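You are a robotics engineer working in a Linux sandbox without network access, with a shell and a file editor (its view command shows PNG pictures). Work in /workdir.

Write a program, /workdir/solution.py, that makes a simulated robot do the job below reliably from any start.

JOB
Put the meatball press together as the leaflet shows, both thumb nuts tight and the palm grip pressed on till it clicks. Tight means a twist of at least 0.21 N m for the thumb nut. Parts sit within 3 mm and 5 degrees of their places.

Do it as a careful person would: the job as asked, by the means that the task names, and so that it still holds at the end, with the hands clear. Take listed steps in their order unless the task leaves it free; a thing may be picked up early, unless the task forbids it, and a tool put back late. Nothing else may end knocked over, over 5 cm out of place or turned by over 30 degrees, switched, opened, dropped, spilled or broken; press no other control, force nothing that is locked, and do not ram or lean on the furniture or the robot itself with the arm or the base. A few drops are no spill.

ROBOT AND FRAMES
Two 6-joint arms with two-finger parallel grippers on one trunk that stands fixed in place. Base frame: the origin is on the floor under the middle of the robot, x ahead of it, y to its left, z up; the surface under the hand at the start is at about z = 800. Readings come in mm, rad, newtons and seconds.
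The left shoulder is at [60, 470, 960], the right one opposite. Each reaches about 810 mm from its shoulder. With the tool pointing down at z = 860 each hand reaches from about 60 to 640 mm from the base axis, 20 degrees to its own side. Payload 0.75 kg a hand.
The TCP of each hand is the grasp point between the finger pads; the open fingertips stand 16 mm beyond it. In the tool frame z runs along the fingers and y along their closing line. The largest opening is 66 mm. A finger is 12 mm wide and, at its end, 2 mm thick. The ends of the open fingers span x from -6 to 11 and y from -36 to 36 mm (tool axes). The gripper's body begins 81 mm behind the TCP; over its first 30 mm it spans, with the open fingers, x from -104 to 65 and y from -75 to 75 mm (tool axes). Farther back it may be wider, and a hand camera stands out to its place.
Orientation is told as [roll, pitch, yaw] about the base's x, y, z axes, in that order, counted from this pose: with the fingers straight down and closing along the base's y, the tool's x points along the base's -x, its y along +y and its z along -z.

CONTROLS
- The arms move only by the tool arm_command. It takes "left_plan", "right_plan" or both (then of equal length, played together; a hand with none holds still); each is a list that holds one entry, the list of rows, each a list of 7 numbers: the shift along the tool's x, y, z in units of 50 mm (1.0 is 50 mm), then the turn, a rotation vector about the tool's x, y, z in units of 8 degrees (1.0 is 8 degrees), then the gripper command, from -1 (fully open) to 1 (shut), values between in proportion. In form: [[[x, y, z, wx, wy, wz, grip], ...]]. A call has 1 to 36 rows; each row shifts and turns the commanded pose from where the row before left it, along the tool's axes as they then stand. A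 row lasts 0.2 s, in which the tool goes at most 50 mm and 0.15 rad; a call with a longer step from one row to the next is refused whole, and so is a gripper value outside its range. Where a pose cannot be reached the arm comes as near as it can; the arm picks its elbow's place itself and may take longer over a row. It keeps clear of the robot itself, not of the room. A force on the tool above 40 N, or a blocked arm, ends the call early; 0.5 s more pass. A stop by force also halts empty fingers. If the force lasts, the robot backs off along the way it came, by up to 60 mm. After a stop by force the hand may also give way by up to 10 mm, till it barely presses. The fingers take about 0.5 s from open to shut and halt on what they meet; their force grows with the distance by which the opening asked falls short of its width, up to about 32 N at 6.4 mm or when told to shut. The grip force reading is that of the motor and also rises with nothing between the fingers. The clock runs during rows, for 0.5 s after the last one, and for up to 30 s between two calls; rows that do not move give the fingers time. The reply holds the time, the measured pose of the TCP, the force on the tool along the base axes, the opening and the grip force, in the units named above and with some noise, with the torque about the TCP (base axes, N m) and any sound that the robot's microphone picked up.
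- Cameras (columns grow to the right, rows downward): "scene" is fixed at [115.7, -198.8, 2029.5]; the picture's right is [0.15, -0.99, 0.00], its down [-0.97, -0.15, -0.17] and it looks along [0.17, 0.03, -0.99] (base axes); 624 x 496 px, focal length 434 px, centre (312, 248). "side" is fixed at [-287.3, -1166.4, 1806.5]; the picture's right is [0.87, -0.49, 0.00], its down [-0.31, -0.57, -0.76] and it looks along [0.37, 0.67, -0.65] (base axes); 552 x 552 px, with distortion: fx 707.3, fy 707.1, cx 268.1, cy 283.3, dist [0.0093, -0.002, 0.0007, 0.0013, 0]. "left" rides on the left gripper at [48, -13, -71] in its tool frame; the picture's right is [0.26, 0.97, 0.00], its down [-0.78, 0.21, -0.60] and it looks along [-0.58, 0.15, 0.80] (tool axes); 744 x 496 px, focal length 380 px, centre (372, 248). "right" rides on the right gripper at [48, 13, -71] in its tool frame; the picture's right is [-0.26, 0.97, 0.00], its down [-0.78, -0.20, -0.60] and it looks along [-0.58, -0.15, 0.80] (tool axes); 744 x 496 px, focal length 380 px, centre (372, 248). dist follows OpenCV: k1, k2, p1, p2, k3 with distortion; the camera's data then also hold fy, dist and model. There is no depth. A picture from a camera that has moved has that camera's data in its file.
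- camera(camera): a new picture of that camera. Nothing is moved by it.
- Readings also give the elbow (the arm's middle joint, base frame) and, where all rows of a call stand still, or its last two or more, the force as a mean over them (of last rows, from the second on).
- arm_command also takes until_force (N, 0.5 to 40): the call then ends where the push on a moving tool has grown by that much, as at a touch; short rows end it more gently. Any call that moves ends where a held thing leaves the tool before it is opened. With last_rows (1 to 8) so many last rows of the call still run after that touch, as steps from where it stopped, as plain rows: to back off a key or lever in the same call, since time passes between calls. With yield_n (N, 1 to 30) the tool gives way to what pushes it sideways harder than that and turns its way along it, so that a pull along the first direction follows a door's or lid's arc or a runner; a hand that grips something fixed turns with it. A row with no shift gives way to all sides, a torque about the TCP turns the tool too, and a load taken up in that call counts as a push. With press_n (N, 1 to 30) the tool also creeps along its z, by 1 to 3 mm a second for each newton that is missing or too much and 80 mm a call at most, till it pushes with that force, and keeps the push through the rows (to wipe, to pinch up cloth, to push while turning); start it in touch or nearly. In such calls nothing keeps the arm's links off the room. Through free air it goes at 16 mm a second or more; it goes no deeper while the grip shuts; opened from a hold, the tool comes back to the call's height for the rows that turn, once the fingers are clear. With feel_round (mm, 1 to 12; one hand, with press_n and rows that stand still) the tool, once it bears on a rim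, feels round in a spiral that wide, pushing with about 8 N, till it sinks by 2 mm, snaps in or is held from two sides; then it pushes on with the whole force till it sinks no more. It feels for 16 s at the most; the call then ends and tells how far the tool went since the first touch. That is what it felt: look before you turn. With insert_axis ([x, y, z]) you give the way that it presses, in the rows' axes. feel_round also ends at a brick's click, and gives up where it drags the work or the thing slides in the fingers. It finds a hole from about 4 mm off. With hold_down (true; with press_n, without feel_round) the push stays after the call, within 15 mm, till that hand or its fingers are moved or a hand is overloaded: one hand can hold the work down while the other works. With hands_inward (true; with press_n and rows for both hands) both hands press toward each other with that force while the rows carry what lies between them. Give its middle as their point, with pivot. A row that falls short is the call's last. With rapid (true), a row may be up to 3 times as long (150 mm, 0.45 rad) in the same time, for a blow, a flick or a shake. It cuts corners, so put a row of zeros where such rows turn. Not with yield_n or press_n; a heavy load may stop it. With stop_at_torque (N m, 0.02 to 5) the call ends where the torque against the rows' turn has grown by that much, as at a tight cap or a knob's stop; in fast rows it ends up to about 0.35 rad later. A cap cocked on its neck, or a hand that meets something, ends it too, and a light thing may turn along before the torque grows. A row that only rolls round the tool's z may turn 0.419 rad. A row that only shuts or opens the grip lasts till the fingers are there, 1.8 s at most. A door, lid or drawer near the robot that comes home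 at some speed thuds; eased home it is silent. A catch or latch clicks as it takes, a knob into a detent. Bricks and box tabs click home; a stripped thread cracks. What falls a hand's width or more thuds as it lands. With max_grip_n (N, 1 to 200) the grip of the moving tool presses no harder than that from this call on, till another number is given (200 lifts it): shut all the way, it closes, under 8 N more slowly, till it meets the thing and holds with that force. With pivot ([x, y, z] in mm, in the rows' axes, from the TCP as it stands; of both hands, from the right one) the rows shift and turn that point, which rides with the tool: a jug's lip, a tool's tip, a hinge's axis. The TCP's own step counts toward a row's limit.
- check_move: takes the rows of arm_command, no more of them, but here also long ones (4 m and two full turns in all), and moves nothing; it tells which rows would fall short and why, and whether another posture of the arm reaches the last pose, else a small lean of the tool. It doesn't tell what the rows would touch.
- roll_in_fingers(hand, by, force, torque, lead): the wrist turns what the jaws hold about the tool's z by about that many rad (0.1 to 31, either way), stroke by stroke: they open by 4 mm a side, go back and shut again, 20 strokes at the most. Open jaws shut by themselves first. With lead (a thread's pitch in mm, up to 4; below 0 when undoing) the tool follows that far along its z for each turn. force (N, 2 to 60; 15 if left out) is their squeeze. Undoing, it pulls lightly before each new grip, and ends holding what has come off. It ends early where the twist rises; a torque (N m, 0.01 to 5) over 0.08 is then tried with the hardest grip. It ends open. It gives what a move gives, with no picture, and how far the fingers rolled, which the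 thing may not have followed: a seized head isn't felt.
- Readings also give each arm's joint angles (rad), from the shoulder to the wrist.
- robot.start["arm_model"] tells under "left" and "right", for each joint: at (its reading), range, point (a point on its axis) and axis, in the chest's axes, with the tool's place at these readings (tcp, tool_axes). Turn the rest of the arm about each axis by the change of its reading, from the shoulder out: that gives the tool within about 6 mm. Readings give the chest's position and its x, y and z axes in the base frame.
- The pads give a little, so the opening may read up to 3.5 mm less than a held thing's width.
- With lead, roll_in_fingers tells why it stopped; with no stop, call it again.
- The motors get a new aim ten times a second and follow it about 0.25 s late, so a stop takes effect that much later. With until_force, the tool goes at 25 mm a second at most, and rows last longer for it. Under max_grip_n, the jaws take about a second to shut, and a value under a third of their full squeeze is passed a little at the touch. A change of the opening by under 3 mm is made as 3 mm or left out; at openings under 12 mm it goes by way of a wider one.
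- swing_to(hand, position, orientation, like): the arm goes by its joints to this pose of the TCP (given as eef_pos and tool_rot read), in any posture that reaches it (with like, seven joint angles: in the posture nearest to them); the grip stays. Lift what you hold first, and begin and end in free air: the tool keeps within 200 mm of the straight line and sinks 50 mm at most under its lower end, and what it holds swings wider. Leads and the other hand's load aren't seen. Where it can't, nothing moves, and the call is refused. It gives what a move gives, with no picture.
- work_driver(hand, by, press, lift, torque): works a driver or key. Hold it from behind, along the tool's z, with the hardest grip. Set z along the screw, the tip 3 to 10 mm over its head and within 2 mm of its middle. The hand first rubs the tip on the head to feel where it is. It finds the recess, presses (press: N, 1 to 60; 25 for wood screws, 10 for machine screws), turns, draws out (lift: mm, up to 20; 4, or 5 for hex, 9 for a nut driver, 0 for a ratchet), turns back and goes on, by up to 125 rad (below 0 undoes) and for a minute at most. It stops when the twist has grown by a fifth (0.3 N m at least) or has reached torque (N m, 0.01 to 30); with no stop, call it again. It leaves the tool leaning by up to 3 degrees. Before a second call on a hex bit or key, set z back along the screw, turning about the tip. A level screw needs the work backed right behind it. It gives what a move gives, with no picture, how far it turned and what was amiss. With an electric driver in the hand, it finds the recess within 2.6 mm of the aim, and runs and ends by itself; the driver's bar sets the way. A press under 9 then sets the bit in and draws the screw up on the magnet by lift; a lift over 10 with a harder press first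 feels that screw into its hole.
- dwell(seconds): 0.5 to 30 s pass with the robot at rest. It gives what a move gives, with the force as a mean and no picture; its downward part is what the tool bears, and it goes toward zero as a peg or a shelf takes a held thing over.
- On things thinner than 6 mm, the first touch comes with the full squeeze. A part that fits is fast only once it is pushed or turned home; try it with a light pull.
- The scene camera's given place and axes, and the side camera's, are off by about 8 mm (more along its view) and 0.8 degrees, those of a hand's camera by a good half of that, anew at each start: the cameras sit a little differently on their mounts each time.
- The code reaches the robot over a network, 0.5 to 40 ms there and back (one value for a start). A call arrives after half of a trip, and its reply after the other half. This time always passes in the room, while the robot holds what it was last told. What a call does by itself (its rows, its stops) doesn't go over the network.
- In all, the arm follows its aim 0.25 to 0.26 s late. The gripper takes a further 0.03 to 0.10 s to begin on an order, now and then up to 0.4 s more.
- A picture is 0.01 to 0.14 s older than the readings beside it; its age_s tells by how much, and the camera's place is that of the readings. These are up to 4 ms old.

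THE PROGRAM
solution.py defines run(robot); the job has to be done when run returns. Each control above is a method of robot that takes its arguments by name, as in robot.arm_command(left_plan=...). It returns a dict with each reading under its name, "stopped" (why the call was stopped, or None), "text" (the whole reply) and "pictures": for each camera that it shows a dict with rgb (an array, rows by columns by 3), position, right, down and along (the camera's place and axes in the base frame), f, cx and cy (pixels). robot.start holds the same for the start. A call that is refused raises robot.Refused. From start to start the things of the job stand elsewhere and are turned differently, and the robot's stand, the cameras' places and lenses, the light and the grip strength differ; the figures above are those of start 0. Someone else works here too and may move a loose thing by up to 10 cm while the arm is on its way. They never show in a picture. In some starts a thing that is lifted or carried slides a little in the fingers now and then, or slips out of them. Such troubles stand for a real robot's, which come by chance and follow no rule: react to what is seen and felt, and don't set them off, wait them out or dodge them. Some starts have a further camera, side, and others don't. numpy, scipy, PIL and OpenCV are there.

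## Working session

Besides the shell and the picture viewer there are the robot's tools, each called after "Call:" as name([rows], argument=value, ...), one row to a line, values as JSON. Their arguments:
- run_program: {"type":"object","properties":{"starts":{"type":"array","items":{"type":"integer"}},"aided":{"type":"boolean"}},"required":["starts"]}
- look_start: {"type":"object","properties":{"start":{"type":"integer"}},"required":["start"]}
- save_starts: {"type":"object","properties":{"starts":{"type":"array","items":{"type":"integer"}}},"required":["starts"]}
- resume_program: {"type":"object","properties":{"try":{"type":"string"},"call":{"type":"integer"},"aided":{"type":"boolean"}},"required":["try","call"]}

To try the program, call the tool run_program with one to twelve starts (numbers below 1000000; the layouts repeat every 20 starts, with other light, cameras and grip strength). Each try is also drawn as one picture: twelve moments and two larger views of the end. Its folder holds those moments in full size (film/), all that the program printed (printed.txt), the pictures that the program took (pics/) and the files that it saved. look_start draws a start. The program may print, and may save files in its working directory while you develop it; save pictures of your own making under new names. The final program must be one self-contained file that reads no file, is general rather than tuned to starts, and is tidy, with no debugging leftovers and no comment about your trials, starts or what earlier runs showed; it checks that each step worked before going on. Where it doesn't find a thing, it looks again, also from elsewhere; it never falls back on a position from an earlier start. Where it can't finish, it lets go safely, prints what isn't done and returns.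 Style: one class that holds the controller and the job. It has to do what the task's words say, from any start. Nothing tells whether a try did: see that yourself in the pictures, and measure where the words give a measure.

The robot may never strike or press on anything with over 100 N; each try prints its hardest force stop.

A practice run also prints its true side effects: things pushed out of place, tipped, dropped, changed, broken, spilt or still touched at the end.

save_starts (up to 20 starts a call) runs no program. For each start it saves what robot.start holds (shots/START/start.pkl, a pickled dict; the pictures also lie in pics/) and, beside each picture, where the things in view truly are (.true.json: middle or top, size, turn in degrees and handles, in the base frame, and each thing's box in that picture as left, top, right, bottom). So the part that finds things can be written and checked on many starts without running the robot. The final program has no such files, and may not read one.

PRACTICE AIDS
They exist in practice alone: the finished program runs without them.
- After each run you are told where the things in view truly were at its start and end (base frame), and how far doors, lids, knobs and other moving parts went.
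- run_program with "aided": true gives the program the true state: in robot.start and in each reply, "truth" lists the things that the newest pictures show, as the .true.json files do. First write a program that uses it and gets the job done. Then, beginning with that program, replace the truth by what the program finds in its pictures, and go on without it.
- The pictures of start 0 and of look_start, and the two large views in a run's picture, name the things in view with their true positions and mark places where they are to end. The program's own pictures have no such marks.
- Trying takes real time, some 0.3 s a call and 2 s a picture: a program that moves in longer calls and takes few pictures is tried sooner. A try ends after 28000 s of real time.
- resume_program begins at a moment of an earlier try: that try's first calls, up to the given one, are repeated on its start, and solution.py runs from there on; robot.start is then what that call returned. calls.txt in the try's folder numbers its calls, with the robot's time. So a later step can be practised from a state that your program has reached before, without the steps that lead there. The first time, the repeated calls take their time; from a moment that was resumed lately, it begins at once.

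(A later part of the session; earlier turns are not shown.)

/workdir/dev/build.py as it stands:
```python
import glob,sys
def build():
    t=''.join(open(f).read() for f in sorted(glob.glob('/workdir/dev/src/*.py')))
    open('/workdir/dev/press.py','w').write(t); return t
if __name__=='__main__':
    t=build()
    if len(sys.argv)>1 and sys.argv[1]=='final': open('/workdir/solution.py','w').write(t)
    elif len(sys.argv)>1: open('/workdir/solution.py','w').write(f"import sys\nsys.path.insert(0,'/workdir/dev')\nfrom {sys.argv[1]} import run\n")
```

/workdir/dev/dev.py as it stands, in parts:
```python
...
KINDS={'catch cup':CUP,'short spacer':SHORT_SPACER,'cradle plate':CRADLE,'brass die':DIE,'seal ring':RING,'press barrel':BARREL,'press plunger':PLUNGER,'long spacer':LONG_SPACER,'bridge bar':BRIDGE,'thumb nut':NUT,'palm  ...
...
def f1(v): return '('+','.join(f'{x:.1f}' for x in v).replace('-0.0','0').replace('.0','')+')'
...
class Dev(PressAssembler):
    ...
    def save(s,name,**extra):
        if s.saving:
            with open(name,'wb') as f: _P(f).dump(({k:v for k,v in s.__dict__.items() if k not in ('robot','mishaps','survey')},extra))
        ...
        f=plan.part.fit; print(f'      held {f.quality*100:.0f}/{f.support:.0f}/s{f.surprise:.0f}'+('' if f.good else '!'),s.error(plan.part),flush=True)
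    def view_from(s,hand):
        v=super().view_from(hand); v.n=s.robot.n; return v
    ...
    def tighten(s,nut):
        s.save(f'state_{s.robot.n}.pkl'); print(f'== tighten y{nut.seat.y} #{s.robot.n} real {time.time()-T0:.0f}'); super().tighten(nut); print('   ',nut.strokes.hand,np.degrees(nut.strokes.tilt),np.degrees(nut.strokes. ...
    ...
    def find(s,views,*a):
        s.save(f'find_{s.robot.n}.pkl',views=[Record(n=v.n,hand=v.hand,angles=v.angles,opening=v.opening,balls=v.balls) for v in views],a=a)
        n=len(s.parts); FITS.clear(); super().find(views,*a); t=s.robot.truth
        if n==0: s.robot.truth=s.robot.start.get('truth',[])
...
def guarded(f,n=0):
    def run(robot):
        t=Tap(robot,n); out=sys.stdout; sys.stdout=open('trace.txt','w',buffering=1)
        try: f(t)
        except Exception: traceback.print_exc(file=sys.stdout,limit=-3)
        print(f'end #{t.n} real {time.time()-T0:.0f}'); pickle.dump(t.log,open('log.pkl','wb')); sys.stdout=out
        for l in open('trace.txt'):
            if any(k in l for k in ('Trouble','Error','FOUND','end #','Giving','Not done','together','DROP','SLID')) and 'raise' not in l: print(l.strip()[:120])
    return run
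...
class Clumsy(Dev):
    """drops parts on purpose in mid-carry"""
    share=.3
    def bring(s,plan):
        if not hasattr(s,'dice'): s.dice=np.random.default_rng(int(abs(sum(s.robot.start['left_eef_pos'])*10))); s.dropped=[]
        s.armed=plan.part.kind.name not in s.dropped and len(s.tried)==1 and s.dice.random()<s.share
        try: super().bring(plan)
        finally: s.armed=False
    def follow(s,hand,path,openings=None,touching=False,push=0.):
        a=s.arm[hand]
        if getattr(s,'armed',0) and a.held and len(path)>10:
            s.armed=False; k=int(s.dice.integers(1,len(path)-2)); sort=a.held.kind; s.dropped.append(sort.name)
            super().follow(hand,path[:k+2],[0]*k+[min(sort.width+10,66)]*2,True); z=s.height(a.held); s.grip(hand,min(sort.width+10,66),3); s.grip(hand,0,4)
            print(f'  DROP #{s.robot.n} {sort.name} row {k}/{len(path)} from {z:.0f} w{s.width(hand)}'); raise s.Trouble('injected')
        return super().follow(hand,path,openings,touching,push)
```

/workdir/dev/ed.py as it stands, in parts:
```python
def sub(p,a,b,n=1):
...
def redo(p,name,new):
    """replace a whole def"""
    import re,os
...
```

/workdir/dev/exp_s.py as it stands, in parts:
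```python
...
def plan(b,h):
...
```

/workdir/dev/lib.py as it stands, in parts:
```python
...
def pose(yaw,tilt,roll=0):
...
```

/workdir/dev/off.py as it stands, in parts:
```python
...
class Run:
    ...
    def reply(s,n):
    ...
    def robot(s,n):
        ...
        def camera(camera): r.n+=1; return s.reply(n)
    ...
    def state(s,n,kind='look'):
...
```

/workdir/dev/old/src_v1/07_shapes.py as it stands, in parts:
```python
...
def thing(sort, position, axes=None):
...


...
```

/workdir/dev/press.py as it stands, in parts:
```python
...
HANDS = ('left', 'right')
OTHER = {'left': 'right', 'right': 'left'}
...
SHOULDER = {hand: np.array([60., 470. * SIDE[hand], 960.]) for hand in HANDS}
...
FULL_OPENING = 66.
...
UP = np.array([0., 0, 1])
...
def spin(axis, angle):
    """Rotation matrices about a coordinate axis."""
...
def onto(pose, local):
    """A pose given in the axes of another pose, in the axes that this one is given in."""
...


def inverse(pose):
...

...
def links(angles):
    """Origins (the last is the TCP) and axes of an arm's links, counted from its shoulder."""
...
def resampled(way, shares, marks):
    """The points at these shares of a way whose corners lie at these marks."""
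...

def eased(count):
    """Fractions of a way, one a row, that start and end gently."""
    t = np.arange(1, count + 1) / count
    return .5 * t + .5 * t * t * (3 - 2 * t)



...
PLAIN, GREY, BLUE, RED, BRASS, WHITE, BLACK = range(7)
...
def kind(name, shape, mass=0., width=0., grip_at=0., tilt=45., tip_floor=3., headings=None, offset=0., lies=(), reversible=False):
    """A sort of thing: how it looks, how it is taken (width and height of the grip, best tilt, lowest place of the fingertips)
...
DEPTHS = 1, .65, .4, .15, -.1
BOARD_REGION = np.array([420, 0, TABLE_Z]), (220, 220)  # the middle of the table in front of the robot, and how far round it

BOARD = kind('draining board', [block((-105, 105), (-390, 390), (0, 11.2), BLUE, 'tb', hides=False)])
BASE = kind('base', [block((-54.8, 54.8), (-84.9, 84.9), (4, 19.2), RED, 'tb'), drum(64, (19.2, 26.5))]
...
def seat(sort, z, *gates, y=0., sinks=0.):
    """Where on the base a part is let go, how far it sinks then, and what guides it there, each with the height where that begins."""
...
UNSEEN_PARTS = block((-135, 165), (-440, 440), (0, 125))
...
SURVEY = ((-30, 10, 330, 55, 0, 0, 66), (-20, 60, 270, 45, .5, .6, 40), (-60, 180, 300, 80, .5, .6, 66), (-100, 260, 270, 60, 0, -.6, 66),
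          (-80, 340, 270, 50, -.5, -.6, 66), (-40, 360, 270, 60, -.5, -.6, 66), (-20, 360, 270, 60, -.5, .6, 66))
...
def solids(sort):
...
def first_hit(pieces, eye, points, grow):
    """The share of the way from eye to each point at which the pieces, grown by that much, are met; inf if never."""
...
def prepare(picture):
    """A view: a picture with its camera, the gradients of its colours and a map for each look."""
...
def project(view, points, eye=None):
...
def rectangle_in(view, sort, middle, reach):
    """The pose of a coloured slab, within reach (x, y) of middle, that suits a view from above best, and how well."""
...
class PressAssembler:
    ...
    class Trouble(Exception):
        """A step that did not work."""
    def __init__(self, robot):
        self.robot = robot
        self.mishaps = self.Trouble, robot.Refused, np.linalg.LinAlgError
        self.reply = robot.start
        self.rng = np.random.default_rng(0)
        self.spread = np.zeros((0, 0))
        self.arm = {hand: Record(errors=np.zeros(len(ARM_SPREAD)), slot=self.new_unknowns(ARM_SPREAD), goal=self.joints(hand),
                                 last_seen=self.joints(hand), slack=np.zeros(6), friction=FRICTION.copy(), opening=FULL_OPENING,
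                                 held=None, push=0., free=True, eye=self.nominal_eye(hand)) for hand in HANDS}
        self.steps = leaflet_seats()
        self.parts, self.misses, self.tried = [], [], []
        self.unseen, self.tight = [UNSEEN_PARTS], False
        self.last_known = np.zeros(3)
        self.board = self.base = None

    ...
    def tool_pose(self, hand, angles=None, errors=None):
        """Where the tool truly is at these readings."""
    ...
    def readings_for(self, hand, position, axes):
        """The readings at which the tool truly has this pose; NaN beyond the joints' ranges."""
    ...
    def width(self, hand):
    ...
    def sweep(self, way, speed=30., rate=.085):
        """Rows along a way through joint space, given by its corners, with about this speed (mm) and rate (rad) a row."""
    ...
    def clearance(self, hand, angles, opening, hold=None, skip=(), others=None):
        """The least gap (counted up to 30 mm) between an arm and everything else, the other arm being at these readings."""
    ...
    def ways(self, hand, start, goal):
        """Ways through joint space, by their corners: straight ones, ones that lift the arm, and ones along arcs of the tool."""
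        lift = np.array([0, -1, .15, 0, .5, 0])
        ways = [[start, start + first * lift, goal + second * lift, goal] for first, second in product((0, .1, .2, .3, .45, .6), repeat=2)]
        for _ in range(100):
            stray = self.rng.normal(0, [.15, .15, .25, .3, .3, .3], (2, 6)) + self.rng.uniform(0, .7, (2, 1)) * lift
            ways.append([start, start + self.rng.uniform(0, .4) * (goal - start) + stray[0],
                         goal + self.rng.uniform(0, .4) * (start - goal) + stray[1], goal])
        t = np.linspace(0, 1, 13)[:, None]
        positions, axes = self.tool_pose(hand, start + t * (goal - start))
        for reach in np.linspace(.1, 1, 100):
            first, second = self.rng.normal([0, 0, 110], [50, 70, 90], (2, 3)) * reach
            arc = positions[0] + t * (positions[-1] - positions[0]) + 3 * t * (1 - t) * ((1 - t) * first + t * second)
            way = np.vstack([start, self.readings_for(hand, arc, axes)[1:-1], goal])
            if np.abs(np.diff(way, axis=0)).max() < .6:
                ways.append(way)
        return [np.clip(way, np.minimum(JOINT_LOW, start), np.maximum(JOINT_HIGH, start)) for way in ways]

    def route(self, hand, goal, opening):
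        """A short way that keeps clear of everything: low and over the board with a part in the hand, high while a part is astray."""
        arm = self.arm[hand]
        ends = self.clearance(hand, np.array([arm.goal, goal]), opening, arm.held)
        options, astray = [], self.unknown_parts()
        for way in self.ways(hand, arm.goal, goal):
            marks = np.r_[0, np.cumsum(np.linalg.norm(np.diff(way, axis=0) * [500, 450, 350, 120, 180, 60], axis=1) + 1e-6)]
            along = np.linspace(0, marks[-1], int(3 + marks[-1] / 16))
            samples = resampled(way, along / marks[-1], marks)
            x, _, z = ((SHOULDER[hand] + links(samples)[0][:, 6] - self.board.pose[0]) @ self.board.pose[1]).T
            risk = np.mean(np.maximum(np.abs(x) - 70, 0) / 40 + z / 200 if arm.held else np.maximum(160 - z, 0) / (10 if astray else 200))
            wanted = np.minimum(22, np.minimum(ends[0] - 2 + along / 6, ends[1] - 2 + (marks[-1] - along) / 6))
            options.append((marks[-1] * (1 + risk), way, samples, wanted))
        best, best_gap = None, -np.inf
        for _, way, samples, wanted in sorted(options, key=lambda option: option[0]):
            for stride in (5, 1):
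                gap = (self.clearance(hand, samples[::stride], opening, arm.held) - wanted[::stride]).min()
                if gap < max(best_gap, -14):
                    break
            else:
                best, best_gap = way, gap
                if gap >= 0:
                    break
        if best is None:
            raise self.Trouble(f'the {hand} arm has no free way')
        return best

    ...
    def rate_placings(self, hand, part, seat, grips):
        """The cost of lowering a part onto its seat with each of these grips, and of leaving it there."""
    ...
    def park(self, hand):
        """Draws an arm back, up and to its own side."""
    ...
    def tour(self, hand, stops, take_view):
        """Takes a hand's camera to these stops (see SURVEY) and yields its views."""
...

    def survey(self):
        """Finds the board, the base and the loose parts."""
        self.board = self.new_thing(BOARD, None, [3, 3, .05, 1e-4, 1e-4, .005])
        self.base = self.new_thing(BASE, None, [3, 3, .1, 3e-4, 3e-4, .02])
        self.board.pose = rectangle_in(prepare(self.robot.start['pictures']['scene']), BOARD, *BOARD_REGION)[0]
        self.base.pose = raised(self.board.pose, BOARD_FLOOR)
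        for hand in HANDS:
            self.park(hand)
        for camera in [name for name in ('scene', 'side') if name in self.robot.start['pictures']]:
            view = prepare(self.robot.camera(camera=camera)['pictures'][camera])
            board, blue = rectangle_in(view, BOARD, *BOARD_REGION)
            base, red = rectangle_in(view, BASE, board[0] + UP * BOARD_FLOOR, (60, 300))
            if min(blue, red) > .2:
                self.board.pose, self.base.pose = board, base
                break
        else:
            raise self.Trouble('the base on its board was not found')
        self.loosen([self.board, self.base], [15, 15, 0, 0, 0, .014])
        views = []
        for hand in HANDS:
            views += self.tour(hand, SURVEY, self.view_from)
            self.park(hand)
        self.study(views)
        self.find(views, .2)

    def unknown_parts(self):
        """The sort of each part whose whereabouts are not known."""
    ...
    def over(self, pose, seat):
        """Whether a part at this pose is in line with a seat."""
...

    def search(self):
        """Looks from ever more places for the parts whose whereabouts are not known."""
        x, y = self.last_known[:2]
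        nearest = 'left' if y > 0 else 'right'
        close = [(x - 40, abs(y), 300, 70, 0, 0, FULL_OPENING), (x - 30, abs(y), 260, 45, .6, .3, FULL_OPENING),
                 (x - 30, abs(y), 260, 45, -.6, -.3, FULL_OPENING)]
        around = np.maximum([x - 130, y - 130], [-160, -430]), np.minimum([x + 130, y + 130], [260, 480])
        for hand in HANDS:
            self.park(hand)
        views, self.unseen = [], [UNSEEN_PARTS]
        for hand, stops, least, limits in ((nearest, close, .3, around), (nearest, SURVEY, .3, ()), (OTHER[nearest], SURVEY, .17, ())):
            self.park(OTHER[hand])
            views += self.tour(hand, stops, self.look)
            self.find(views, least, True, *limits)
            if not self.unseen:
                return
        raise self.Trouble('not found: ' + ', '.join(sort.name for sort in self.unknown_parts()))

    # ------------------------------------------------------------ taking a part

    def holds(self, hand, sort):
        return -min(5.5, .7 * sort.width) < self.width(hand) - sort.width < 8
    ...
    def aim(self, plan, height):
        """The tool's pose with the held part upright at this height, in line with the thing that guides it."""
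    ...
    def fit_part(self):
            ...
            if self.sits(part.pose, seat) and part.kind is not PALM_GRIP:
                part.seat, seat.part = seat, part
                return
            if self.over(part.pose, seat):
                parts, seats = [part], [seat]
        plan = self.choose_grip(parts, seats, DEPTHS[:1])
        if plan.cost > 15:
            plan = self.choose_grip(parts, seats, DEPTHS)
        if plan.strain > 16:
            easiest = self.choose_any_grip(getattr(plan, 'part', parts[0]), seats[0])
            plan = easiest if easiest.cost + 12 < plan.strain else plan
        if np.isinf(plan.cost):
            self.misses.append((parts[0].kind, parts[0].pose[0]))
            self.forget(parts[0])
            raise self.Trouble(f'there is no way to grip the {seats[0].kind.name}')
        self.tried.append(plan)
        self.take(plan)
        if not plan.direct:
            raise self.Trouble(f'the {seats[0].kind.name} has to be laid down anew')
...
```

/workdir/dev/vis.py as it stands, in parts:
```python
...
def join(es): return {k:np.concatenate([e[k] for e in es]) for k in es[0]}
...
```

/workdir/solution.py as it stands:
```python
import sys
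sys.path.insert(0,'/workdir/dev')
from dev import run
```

```bash
cd /workdir/dev; export OPENBLAS_NUM_THREADS=1; cat > t_low.py <<'E'
from off import *
import io,contextlib
out=[]
for run in sys.argv[1:]:
    R=Run(run); seen=set()
    for n in R.looks:
        b,e=R.state(n)
        if not (e.wanted and e.wanted[0].hand) or e.wanted[0].slot.start in seen: continue
        part=e.wanted[0]; seen.add(part.slot.start); plan=b.tried[-1]; hand=plan.hand; seat=plan.seat
        if not plan.direct: continue
        yaws=np.radians(np.arange(0,360,5 if part.kind.round else 180)); plan.yaw=yaws[b.rate_placings(hand,part,seat,onto((np.zeros(3),spin(2,yaws)),inverse(part.pose))).argmin()]
        above=np.array([b.readings_for(hand,*b.aim(plan,seat.z+seat.drop+r)) for r in (26,20,14)]); goal=above[np.argmax(np.minimum(b.clearance(hand,above,b.width(hand),part),8))]
        t0=time.time(); path=b.sweep(b.route(hand,goal,b.width(hand)),20,.07); P=onto(b.tool_pose(hand,path),part.pose)[0]; L=(P-b.board.pose[0])@b.board.pose[1]
        gap=b.clearance(hand,path,b.width(hand),part)
        out.append((len(path),*L[[len(L)//6,len(L)//3,len(L)//2,2*len(L)//3,-1],2]-9,L[:,2].max()-9,np.abs(L[:,0]).max(),np.median(gap),gap.min(),time.time()-t0))
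print('rows z1/6 z1/3 z1/2 z2/3 end max |x| gapmed gapmin t',np.mean(out,0),len(out))
E
python3 t_low.py 032_start2 032_start17 032_start18
python3 - <<'E'
from ed import *
sub('30','''            first, second = self.rng.normal([0, 0, 110], [50, 70, 90], (2, 3)) * reach
''','''            late = np.outer([1, 2], UP) * (positions[-1, 2] - positions[0, 2]) / 3 * self.rng.uniform()
            first, second = self.rng.normal([0, 0, 100], [50, 70, 100], (2, 3)) * reach - late
''')
sub('30','np.linspace(.1, 1, 100)','np.linspace(.3, 1, 160)**2')
sub('30','/ 40 + z / 200 if arm.held','/ 20 + z / 50 * (1 - along / marks[-1]) if arm.held')
E
python3 build.py; python3 t_low.py 032_start2 032_start17 032_start18
```

```text
rows z1/6 z1/3 z1/2 z2/3 end max |x| gapmed gapmin t [ 32.7  98.  168.4 222.6 247.6 184.5 269.6  81.7  30.   21.    1.2] 42
rows z1/6 z1/3 z1/2 z2/3 end max |x| gapmed gapmin t [ 33.4  92.6 159.  216.2 250.1 184.5 272.6  83.7  29.9  20.9   1.7] 42
```

```bash
cd /workdir/dev; export OPENBLAS_NUM_THREADS=1; sed -i 's/^        out.append((len(path)/        if len(sys.argv)==2: print(part.kind.name,len(path),*[f1(np.rint(L[i])) for i in np.linspace(0,len(L)-1,6).astype(int)],np.degrees(goal-b.arm[hand].goal).round(0),f"{gap[0]:.0f} {gap[-1]:.0f}")\n&/' t_low.py; python3 t_low.py 032_start17
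```

```text
catch cup 40 (52,347,62) (62,284,157) (-8,180,196) (-149,81,186) (-99,25,131) (0,5,61) [-34.  13. -24.   9. -19.  40.] 30 12
short spacer 38 (-125,136,44) (-144,86,68) (-118,25,104) (-64,-29,167) (-23,-63,230) (0,-57,222) [   6.  -17.   -6. -105.   52.  162.] 29 24
short spacer 44 (87,96,55) (62,107,107) (23,116,179) (-5,106,215) (-10,85,222) (0,66,222) [ -45.   -9.  -20.  110.   31. -200.] 30 23
cradle plate 16 (61,207,70) (65,183,116) (63,143,169) (51,90,214) (26,36,231) (0,3,222) [-22.  15. -56. -21.  43.  20.] 30 25
brass die 74 (47,-149,51) (58,-172,118) (89,-146,297) (74,-116,499) (52,-15,350) (-1,2,122) [ 42.  -3.  -9. -82. -14. 197.] 30 16
seal ring 49 (56,-230,66) (127,-192,176) (96,-100,247) (24,-25,296) (-33,17,293) (-2,2,142) [  14.   11.  -35.   13.   -2. -141.] 30 14
barrel 41 (52,-339,60) (61,-251,168) (16,-177,340) (-66,-90,404) (-30,-16,254) (-3,2,142) [ 32.   8. -32.  -8. -13. -49.] 30 20
plunger 17 (-44,-160,57) (-52,-141,103) (-60,-113,162) (-63,-71,219) (-43,-16,232) (-2,2,193) [ 12. -36.  29. -12.  -2.  19.] 30 26
long spacer 15 (-59,141,59) (-66,117,80) (-69,69,126) (-58,18,178) (-32,-29,218) (-1,-59,222) [-12. -41.  32.   9.   5. -12.] 30 24
long spacer 41 (84,35,51) (66,81,79) (40,116,144) (13,113,199) (2,89,218) (0,65,222) [ -39.  -23.    5.  104.   15. -184.] 30 24
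bridge bar 32 (-24,210,63) (-82,247,78) (13,223,139) (113,177,251) (76,84,258) (-2,0,249) [-23.  15. -61.  22.  30. -50.] 30 24
thumb nut 15 (96,-66,58) (110,-86,79) (105,-99,139) (65,-80,195) (18,-58,226) (0,-60,222) [ 18. -31.  15. -39.  -8.  82.] 30 24
thumb nut 48 (-16,-236,56) (20,-185,127) (55,-153,188) (103,-134,252) (94,-56,267) (0,64,222) [   1.    1.  -37.   45.  -31. -161.] 30 24
palm grip 33 (-59,-313,54) (-49,-264,73) (-39,-193,126) (-27,-104,201) (-15,-41,240) (-1,3,249) [   3.   11.  -57.   35.  -10. -136.] 30 23
rows z1/6 z1/3 z1/2 z2/3 end max |x| gapmed gapmin t [ 35.9  88.7 153.2 217.4 253.5 184.5 275.6 101.7  29.8  21.3   1.7] 14
```

```bash
cd /workdir/dev; export OPENBLAS_NUM_THREADS=1; python3 - <<'E'
from ed import *
redo('30','route','''
    def varied(self, hand, way):
        """A way like this one, with a stretch of it straightened and shifted, mostly downwards."""
        t = np.linspace(0, 1, 13)[:, None]
        bump = np.exp(-((t - self.rng.uniform()) / self.rng.uniform(.15, .5))**2) * np.minimum(np.minimum(t, 1 - t) * 6, 1)
        corners = resampled(way, t[:, 0], marks_along(way))
        corners += bump * self.rng.uniform(0, .3) * (way[0] + t * (way[-1] - way[0]) - corners)
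        positions, axes = self.tool_pose(hand, corners)
        corners[1:-1] = self.readings_for(hand, positions + bump * self.rng.normal([0, 0, -10], 18), axes)[1:-1]
        return corners if np.abs(np.diff(corners, axis=0)).max() < .6 else way

    def route(self, hand, goal, opening):
        """A short way that keeps clear of everything: low and over the board with a part in the hand, high while a part is astray."""
        def rated(way):
            marks = marks_along(way)
            along = np.linspace(0, marks[-1], int(3 + marks[-1] / 16))
            samples = resampled(way, along / marks[-1], marks)
            x, _, z = ((SHOULDER[hand] + links(samples)[0][:, 6] - self.board.pose[0]) @ self.board.pose[1]).T
            risk = np.maximum(np.abs(x) - 70, 0) / 25 + z / 70 if arm.held else np.maximum(160 - z, 0) / (10 if astray else 200)
            wanted = np.minimum(26 if arm.held else 22, np.minimum(ends[0] + along / 6, ends[1] + (marks[-1] - along) / 6) - 2)
            return Record(way=way, cost=marks[-1] * (1 + risk.mean()), samples=samples, wanted=wanted, gap=-np.inf)

        def keeps(option, least):
            for stride in (5, 1):
                option.gap = (self.clearance(hand, option.samples[::stride], opening, arm.held) - option.wanted[::stride]).min()
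                if option.gap < least:
                    return False
            return True

        arm, astray = self.arm[hand], self.unknown_parts()
        ends = self.clearance(hand, np.array([arm.goal, goal]), opening, arm.held)
        best = Record(way=None, gap=-14.)
        for option in sorted(map(rated, self.ways(hand, arm.goal, goal)), key=lambda option: option.cost):
            if best.gap < 0 and keeps(option, best.gap):
                best = option
        if best.way is None:
            raise self.Trouble(f'the {hand} arm has no free way')
        for _ in range(200 if arm.held else 0):
            option = rated(self.varied(hand, best.way))
            if option.cost < best.cost and keeps(option, min(best.gap, 0)):
                best = option
        return best.way
''')
sub('05','''def eased(''','''def marks_along(way):
    """About how far the arm has moved at each corner of a way through joint space."""
    return np.r_[0, np.cumsum(np.linalg.norm(np.diff(way, axis=0) * [500, 450, 350, 120, 180, 60], axis=1) + 1e-6)]


def eased(''')
E
python3 build.py; python3 t_low.py 032_start17 | cut -c1-150;  python3 t_low.py 032_start2 032_start19 032_start18
```

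```text
catch cup 24 (46,345,55) (21,294,69) (-5,207,101) (-51,123,126) (-58,27,101) (0,5,61) [-34.  13. -24.   9. -19.  40.] 30 12
short spacer 35 (-124,134,41) (-138,89,41) (-123,32,85) (-84,-15,147) (-44,-40,196) (0,-57,222) [   6.  -17.   -6. -105.   52.  162.] 27 24
short spacer 43 (86,99,51) (44,134,61) (12,153,102) (-1,147,174) (-5,113,215) (0,66,222) [ -45.   -9.  -20.  110.   31. -200.] 30 23
cradle plate 16 (64,205,69) (72,182,117) (78,142,171) (71,76,201) (31,35,228) (0,3,222) [-22.  15. -56. -21.  43.  20.] 30 25
brass die 40 (46,-149,60) (22,-157,115) (-23,-139,142) (-53,-95,143) (-53,-37,141) (-1,2,122) [ 42.  -3.  -9. -82. -14. 197.] 30 16
seal ring 39 (56,-227,60) (102,-165,76) (99,-100,129) (67,-40,165) (31,-5,172) (-2,2,142) [  14.   11.  -35.   13.   -2. -141.] 30 14
barrel 25 (54,-336,53) (73,-271,66) (75,-177,131) (65,-80,212) (6,-10,206) (-3,2,142) [ 32.   8. -32.  -8. -13. -49.] 30 20
plunger 14 (-46,-154,48) (-50,-133,71) (-61,-95,123) (-59,-66,160) (-36,-22,199) (-2,2,193) [ 12. -36.  29. -12.  -2.  19.] 30 26
long spacer 16 (-64,143,54) (-74,106,79) (-68,63,130) (-56,15,182) (-34,-35,214) (-1,-59,222) [-12. -41.  32.   9.   5. -12.] 27 24
long spacer 41 (85,41,53) (58,120,75) (19,143,129) (-7,140,189) (-14,107,219) (0,65,222) [ -39.  -23.    5.  104.   15. -184.] 30 24
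bridge bar 17 (-20,204,71) (-37,183,113) (-47,151,170) (-39,110,229) (-20,57,261) (-2,0,249) [-23.  15. -61.  22.  30. -50.] 30 24
thumb nut 15 (88,-71,53) (80,-102,62) (72,-125,124) (41,-105,190) (12,-77,223) (0,-60,222) [ 18. -31.  15. -39.  -8.  82.] 29 24
thumb nut 41 (-11,-242,53) (33,-217,68) (66,-158,97) (87,-96,156) (57,-5,223) (0,64,222) [   1.    1.  -37.   45.  -31. -161.] 30 24
palm grip 33 (-58,-313,54) (-27,-256,68) (-4,-180,122) (12,-108,203) (2,-50,244) (-1,3,249) [   3.   11.  -57.   35.  -10. -136.] 30 23
rows z1/6 z1/3 z1/2 z2/3 end max |x| gapmed gapmin t [ 28.5  62.5 103.  149.  185.6 184.5 203.   79.8  30.   21.5   3.9] 14
rows z1/6 z1/3 z1/2 z2/3 end max |x| gapmed gapmin t [ 25.6  67.4 109.7 159.  192.8 184.5 213.1  72.7  29.9  21.1   3.4] 42
```

```bash
cd /workdir/dev; export OPENBLAS_NUM_THREADS=1; grep -c "def varied" src/30_plan.py; python3 - <<'E'
from ed import *
sub('45','''                self.board.pose, self.base.pose = board, base
                break
''','''                self.board.pose, self.base.pose = board, base
                self.first_sight = Record(camera=camera, eye=onto(inverse(board), view.eye), layers=None)
                self.first_sight.layers = self.overview(view)
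                break
''')
sub('45','''    def survey(self):''','''    def overview(self, view):
        """The looks, and last the density of edges, that the fixed camera's view shows at each point of the table round the board."""
        spots = project(view, TABLE_GRID, self.first_sight.eye).astype(np.float32)
        layers = [*view.maps[[PLAIN, RED, BRASS, BLACK]], np.sqrt(view.tensor[..., 0] + view.tensor[..., 2]) / view.tensor[..., 3]]
        return np.array([cv2.remap(layer, spots, None, cv2.INTER_LINEAR) for layer in layers])

    def arrivals(self):
        """Up to two points, in the board's axes, where the fixed camera shows something new that is no known thing."""
        first = self.first_sight
        change = self.overview(prepare(self.robot.camera(camera=first.camera)['pictures'][first.camera])) - first.layers
        strength = cv2.GaussianBlur(np.abs(change[:-1]).max(0), (0, 0), 2) * (cv2.GaussianBlur(change[-1], (0, 0), 4) > -.005)
        for item in [self.base] + self.parts:
            position, axes = onto(inverse(self.board.pose), item.pose)
            hits = first_hit(solids(item.kind), (first.eye[0] - position) @ axes, (TABLE_GRID.reshape(-1, 3) - position) @ axes, 16)
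            strength[np.isfinite(hits).reshape(strength.shape)] = 0
        points = []
        while strength.max() > .12 and len(points) < 2:
            points.append(TABLE_GRID.reshape(-1, 3)[strength.argmax()])
            strength[np.linalg.norm(TABLE_GRID - points[-1], axis=2) < 80] = 0
        return points

    def survey(self):''')
redo('45','search','''
    def search(self):
        """Looks for the parts whose whereabouts are not known: where something has turned up, where one last was, and all over."""
        for hand in HANDS:
            self.park(hand)
        stages = []
        for (x, y, _), reach, least in [(point, 55, .25) for point in self.arrivals()] + [(self.last_known, 130, .3)]:
            nearest = 'left' if y > 0 else 'right'
            stops = [(x - 40, abs(y), 300, 70, 0, 0, FULL_OPENING)]
            stops += [(x - 30, abs(y), 260, 45, .6 * side, .3 * side, FULL_OPENING) for side in (1, -1)]
            stages.append((nearest, stops, least, (max(x - reach, -160), y - reach), (x + reach, y + reach)))
        stages += [(nearest, SURVEY, .3), (OTHER[nearest], SURVEY, .17)]
        views, self.unseen = [], [UNSEEN_PARTS]
        for hand, stops, least, *limits in stages:
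            self.park(OTHER[hand])
            views += self.tour(hand, stops, self.look)
            self.find(views, least, True, *limits)
            if not self.unseen:
                return
        raise self.Trouble('not found: ' + ', '.join(sort.name for sort in self.unknown_parts()))
''')
sub('07','''BOARD = kind(''','''TABLE_GRID = np.mgrid[-160:290:4, -480:570:4, 20:21][..., 0].transpose(1, 2, 0).astype(float)  # in the board's axes

BOARD = kind(''')
sub('07','''far round it

TABLE_GRID''','''far round it
TABLE_GRID''')
sub('10','self.board = self.base = None','self.board = self.base = self.first_sight = None')
sub('70','''        if plan.strain > 16:''','''        if plan.strain > 14:''')
sub('70','easiest.cost + 12 < plan.strain','easiest.cost + 5 < plan.strain')
P='/workdir/dev/dev.py'
sub(P,"    def view_from(s,hand):","""    def arrivals(s):
        s.save(f'arrivals_{s.robot.n+1}.pkl'); r=super().arrivals(); T=s.robot.truth; b=[t for t in T if t['name']=='draining board']
        loose=[(t['name'],(np.array(t['centre'])-b[0]['centre'])[:2]) for t in T if b and KINDS.get(t['name']) in [None]*0+[k for k in s.unknown_parts() if k is KINDS.get(t['name'])]] if b else []
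        print(f'  ARRIVED #{s.robot.n}',*map(f1,r),'true',*[f1(v) for _,v in loose],flush=True); return r
    def view_from(s,hand):""")
sub(P,"KINDS.get(t['name']) in [None]*0+[k for k in s.unknown_parts() if k is KINDS.get(t['name'])]]","any(k is KINDS.get(t['name']) for k in s.unknown_parts())]")
sub(P,"'DROP','SLID')","'DROP','ARRIVED')")
E
python3 build.py; python3 t_plan.py 'range(20)' '[0]' 2>&1 | tail -22 | cut -c1-200
```

```text
1
Still running in the background as job /tmp/bash_jobs.1000/562287a3ae54 (pid 7638).
```

```bash
kill -- -$(cat /tmp/bash_jobs.1000/562287a3ae54/pid); cd /workdir/dev; export OPENBLAS_NUM_THREADS=1; python3 - <<'E'
from ed import *
P='/workdir/dev/dev.py'
sub(P,"k=int(s.dice.integers(1,len(path)-2))","k=int(s.dice.integers(1,min(len(path)-2,18)))")
sub(P,"    share=.3\n","    share=.3\n    def tighten(s,nut): pass\n")
E
python3 build.py clumsy; cat > t_arr0.py <<'E'
from off import *
R=Run('032_start2'); b,e=R.state(R.looks[5]); n=min(k for k,(e,f) in R.cam.items() if e[2]['camera']=='scene'); rep=R.reply(n); v=prepare(rep['pictures']['scene'])
board=rectangle_in(v,BOARD,*BOARD_REGION)[0]; b.first_sight=Record(camera='scene',eye=onto(inverse(board),v.eye),layers=None); b.first_sight.layers=b.overview(v)
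rep['pictures']['scene']['rgb'][150:156,150:156]=(200,160,40); b.robot.camera=lambda camera:rep
print(b.arrivals(),b.first_sight.layers.shape)
E
python3 t_arr0.py
```

```text
  ARRIVED #70 (60,236,20) true
[array([ 60., 236.,  20.])] (5, 113, 263)bash: kill: (-7638) - No such process
```

```bash
tail -21 /tmp/bash_jobs.1000/562287a3ae54/stdout | cut -c1-170
```

```text
1
0 0  34s
1 0  32s
2 0 cradle plate l165/45 tip15 c34 30s
3 0 short spacer l70/55 tip32 c15 | long spacer l-100/75 tip62 c16 | bridge bar l-90/55 tip7 c14 27s
4 0  38s
5 0  35s
6 0  34s
7 0  37s
8 0  38s
9 0 seal ring r-60/40 tip4 c11 | thumb nut r-60/55 tip8 c13 26s
10 0  29s
11 0 thumb nut r80/45 tip15 c23 38s
12 0  33s
13 0  26s
14 0  28s
15 0  32s
16 0 seal ring r60/35T tip4 c13 | thumb nut r-30/60 tip8 c13 19s
17 0  38s
18 0  31s
19 0 short spacer l60/55 tip32 c15 | long spacer l50/75 tip62 c16 | bridge bar l-90/55 tip7 c14 28s
```

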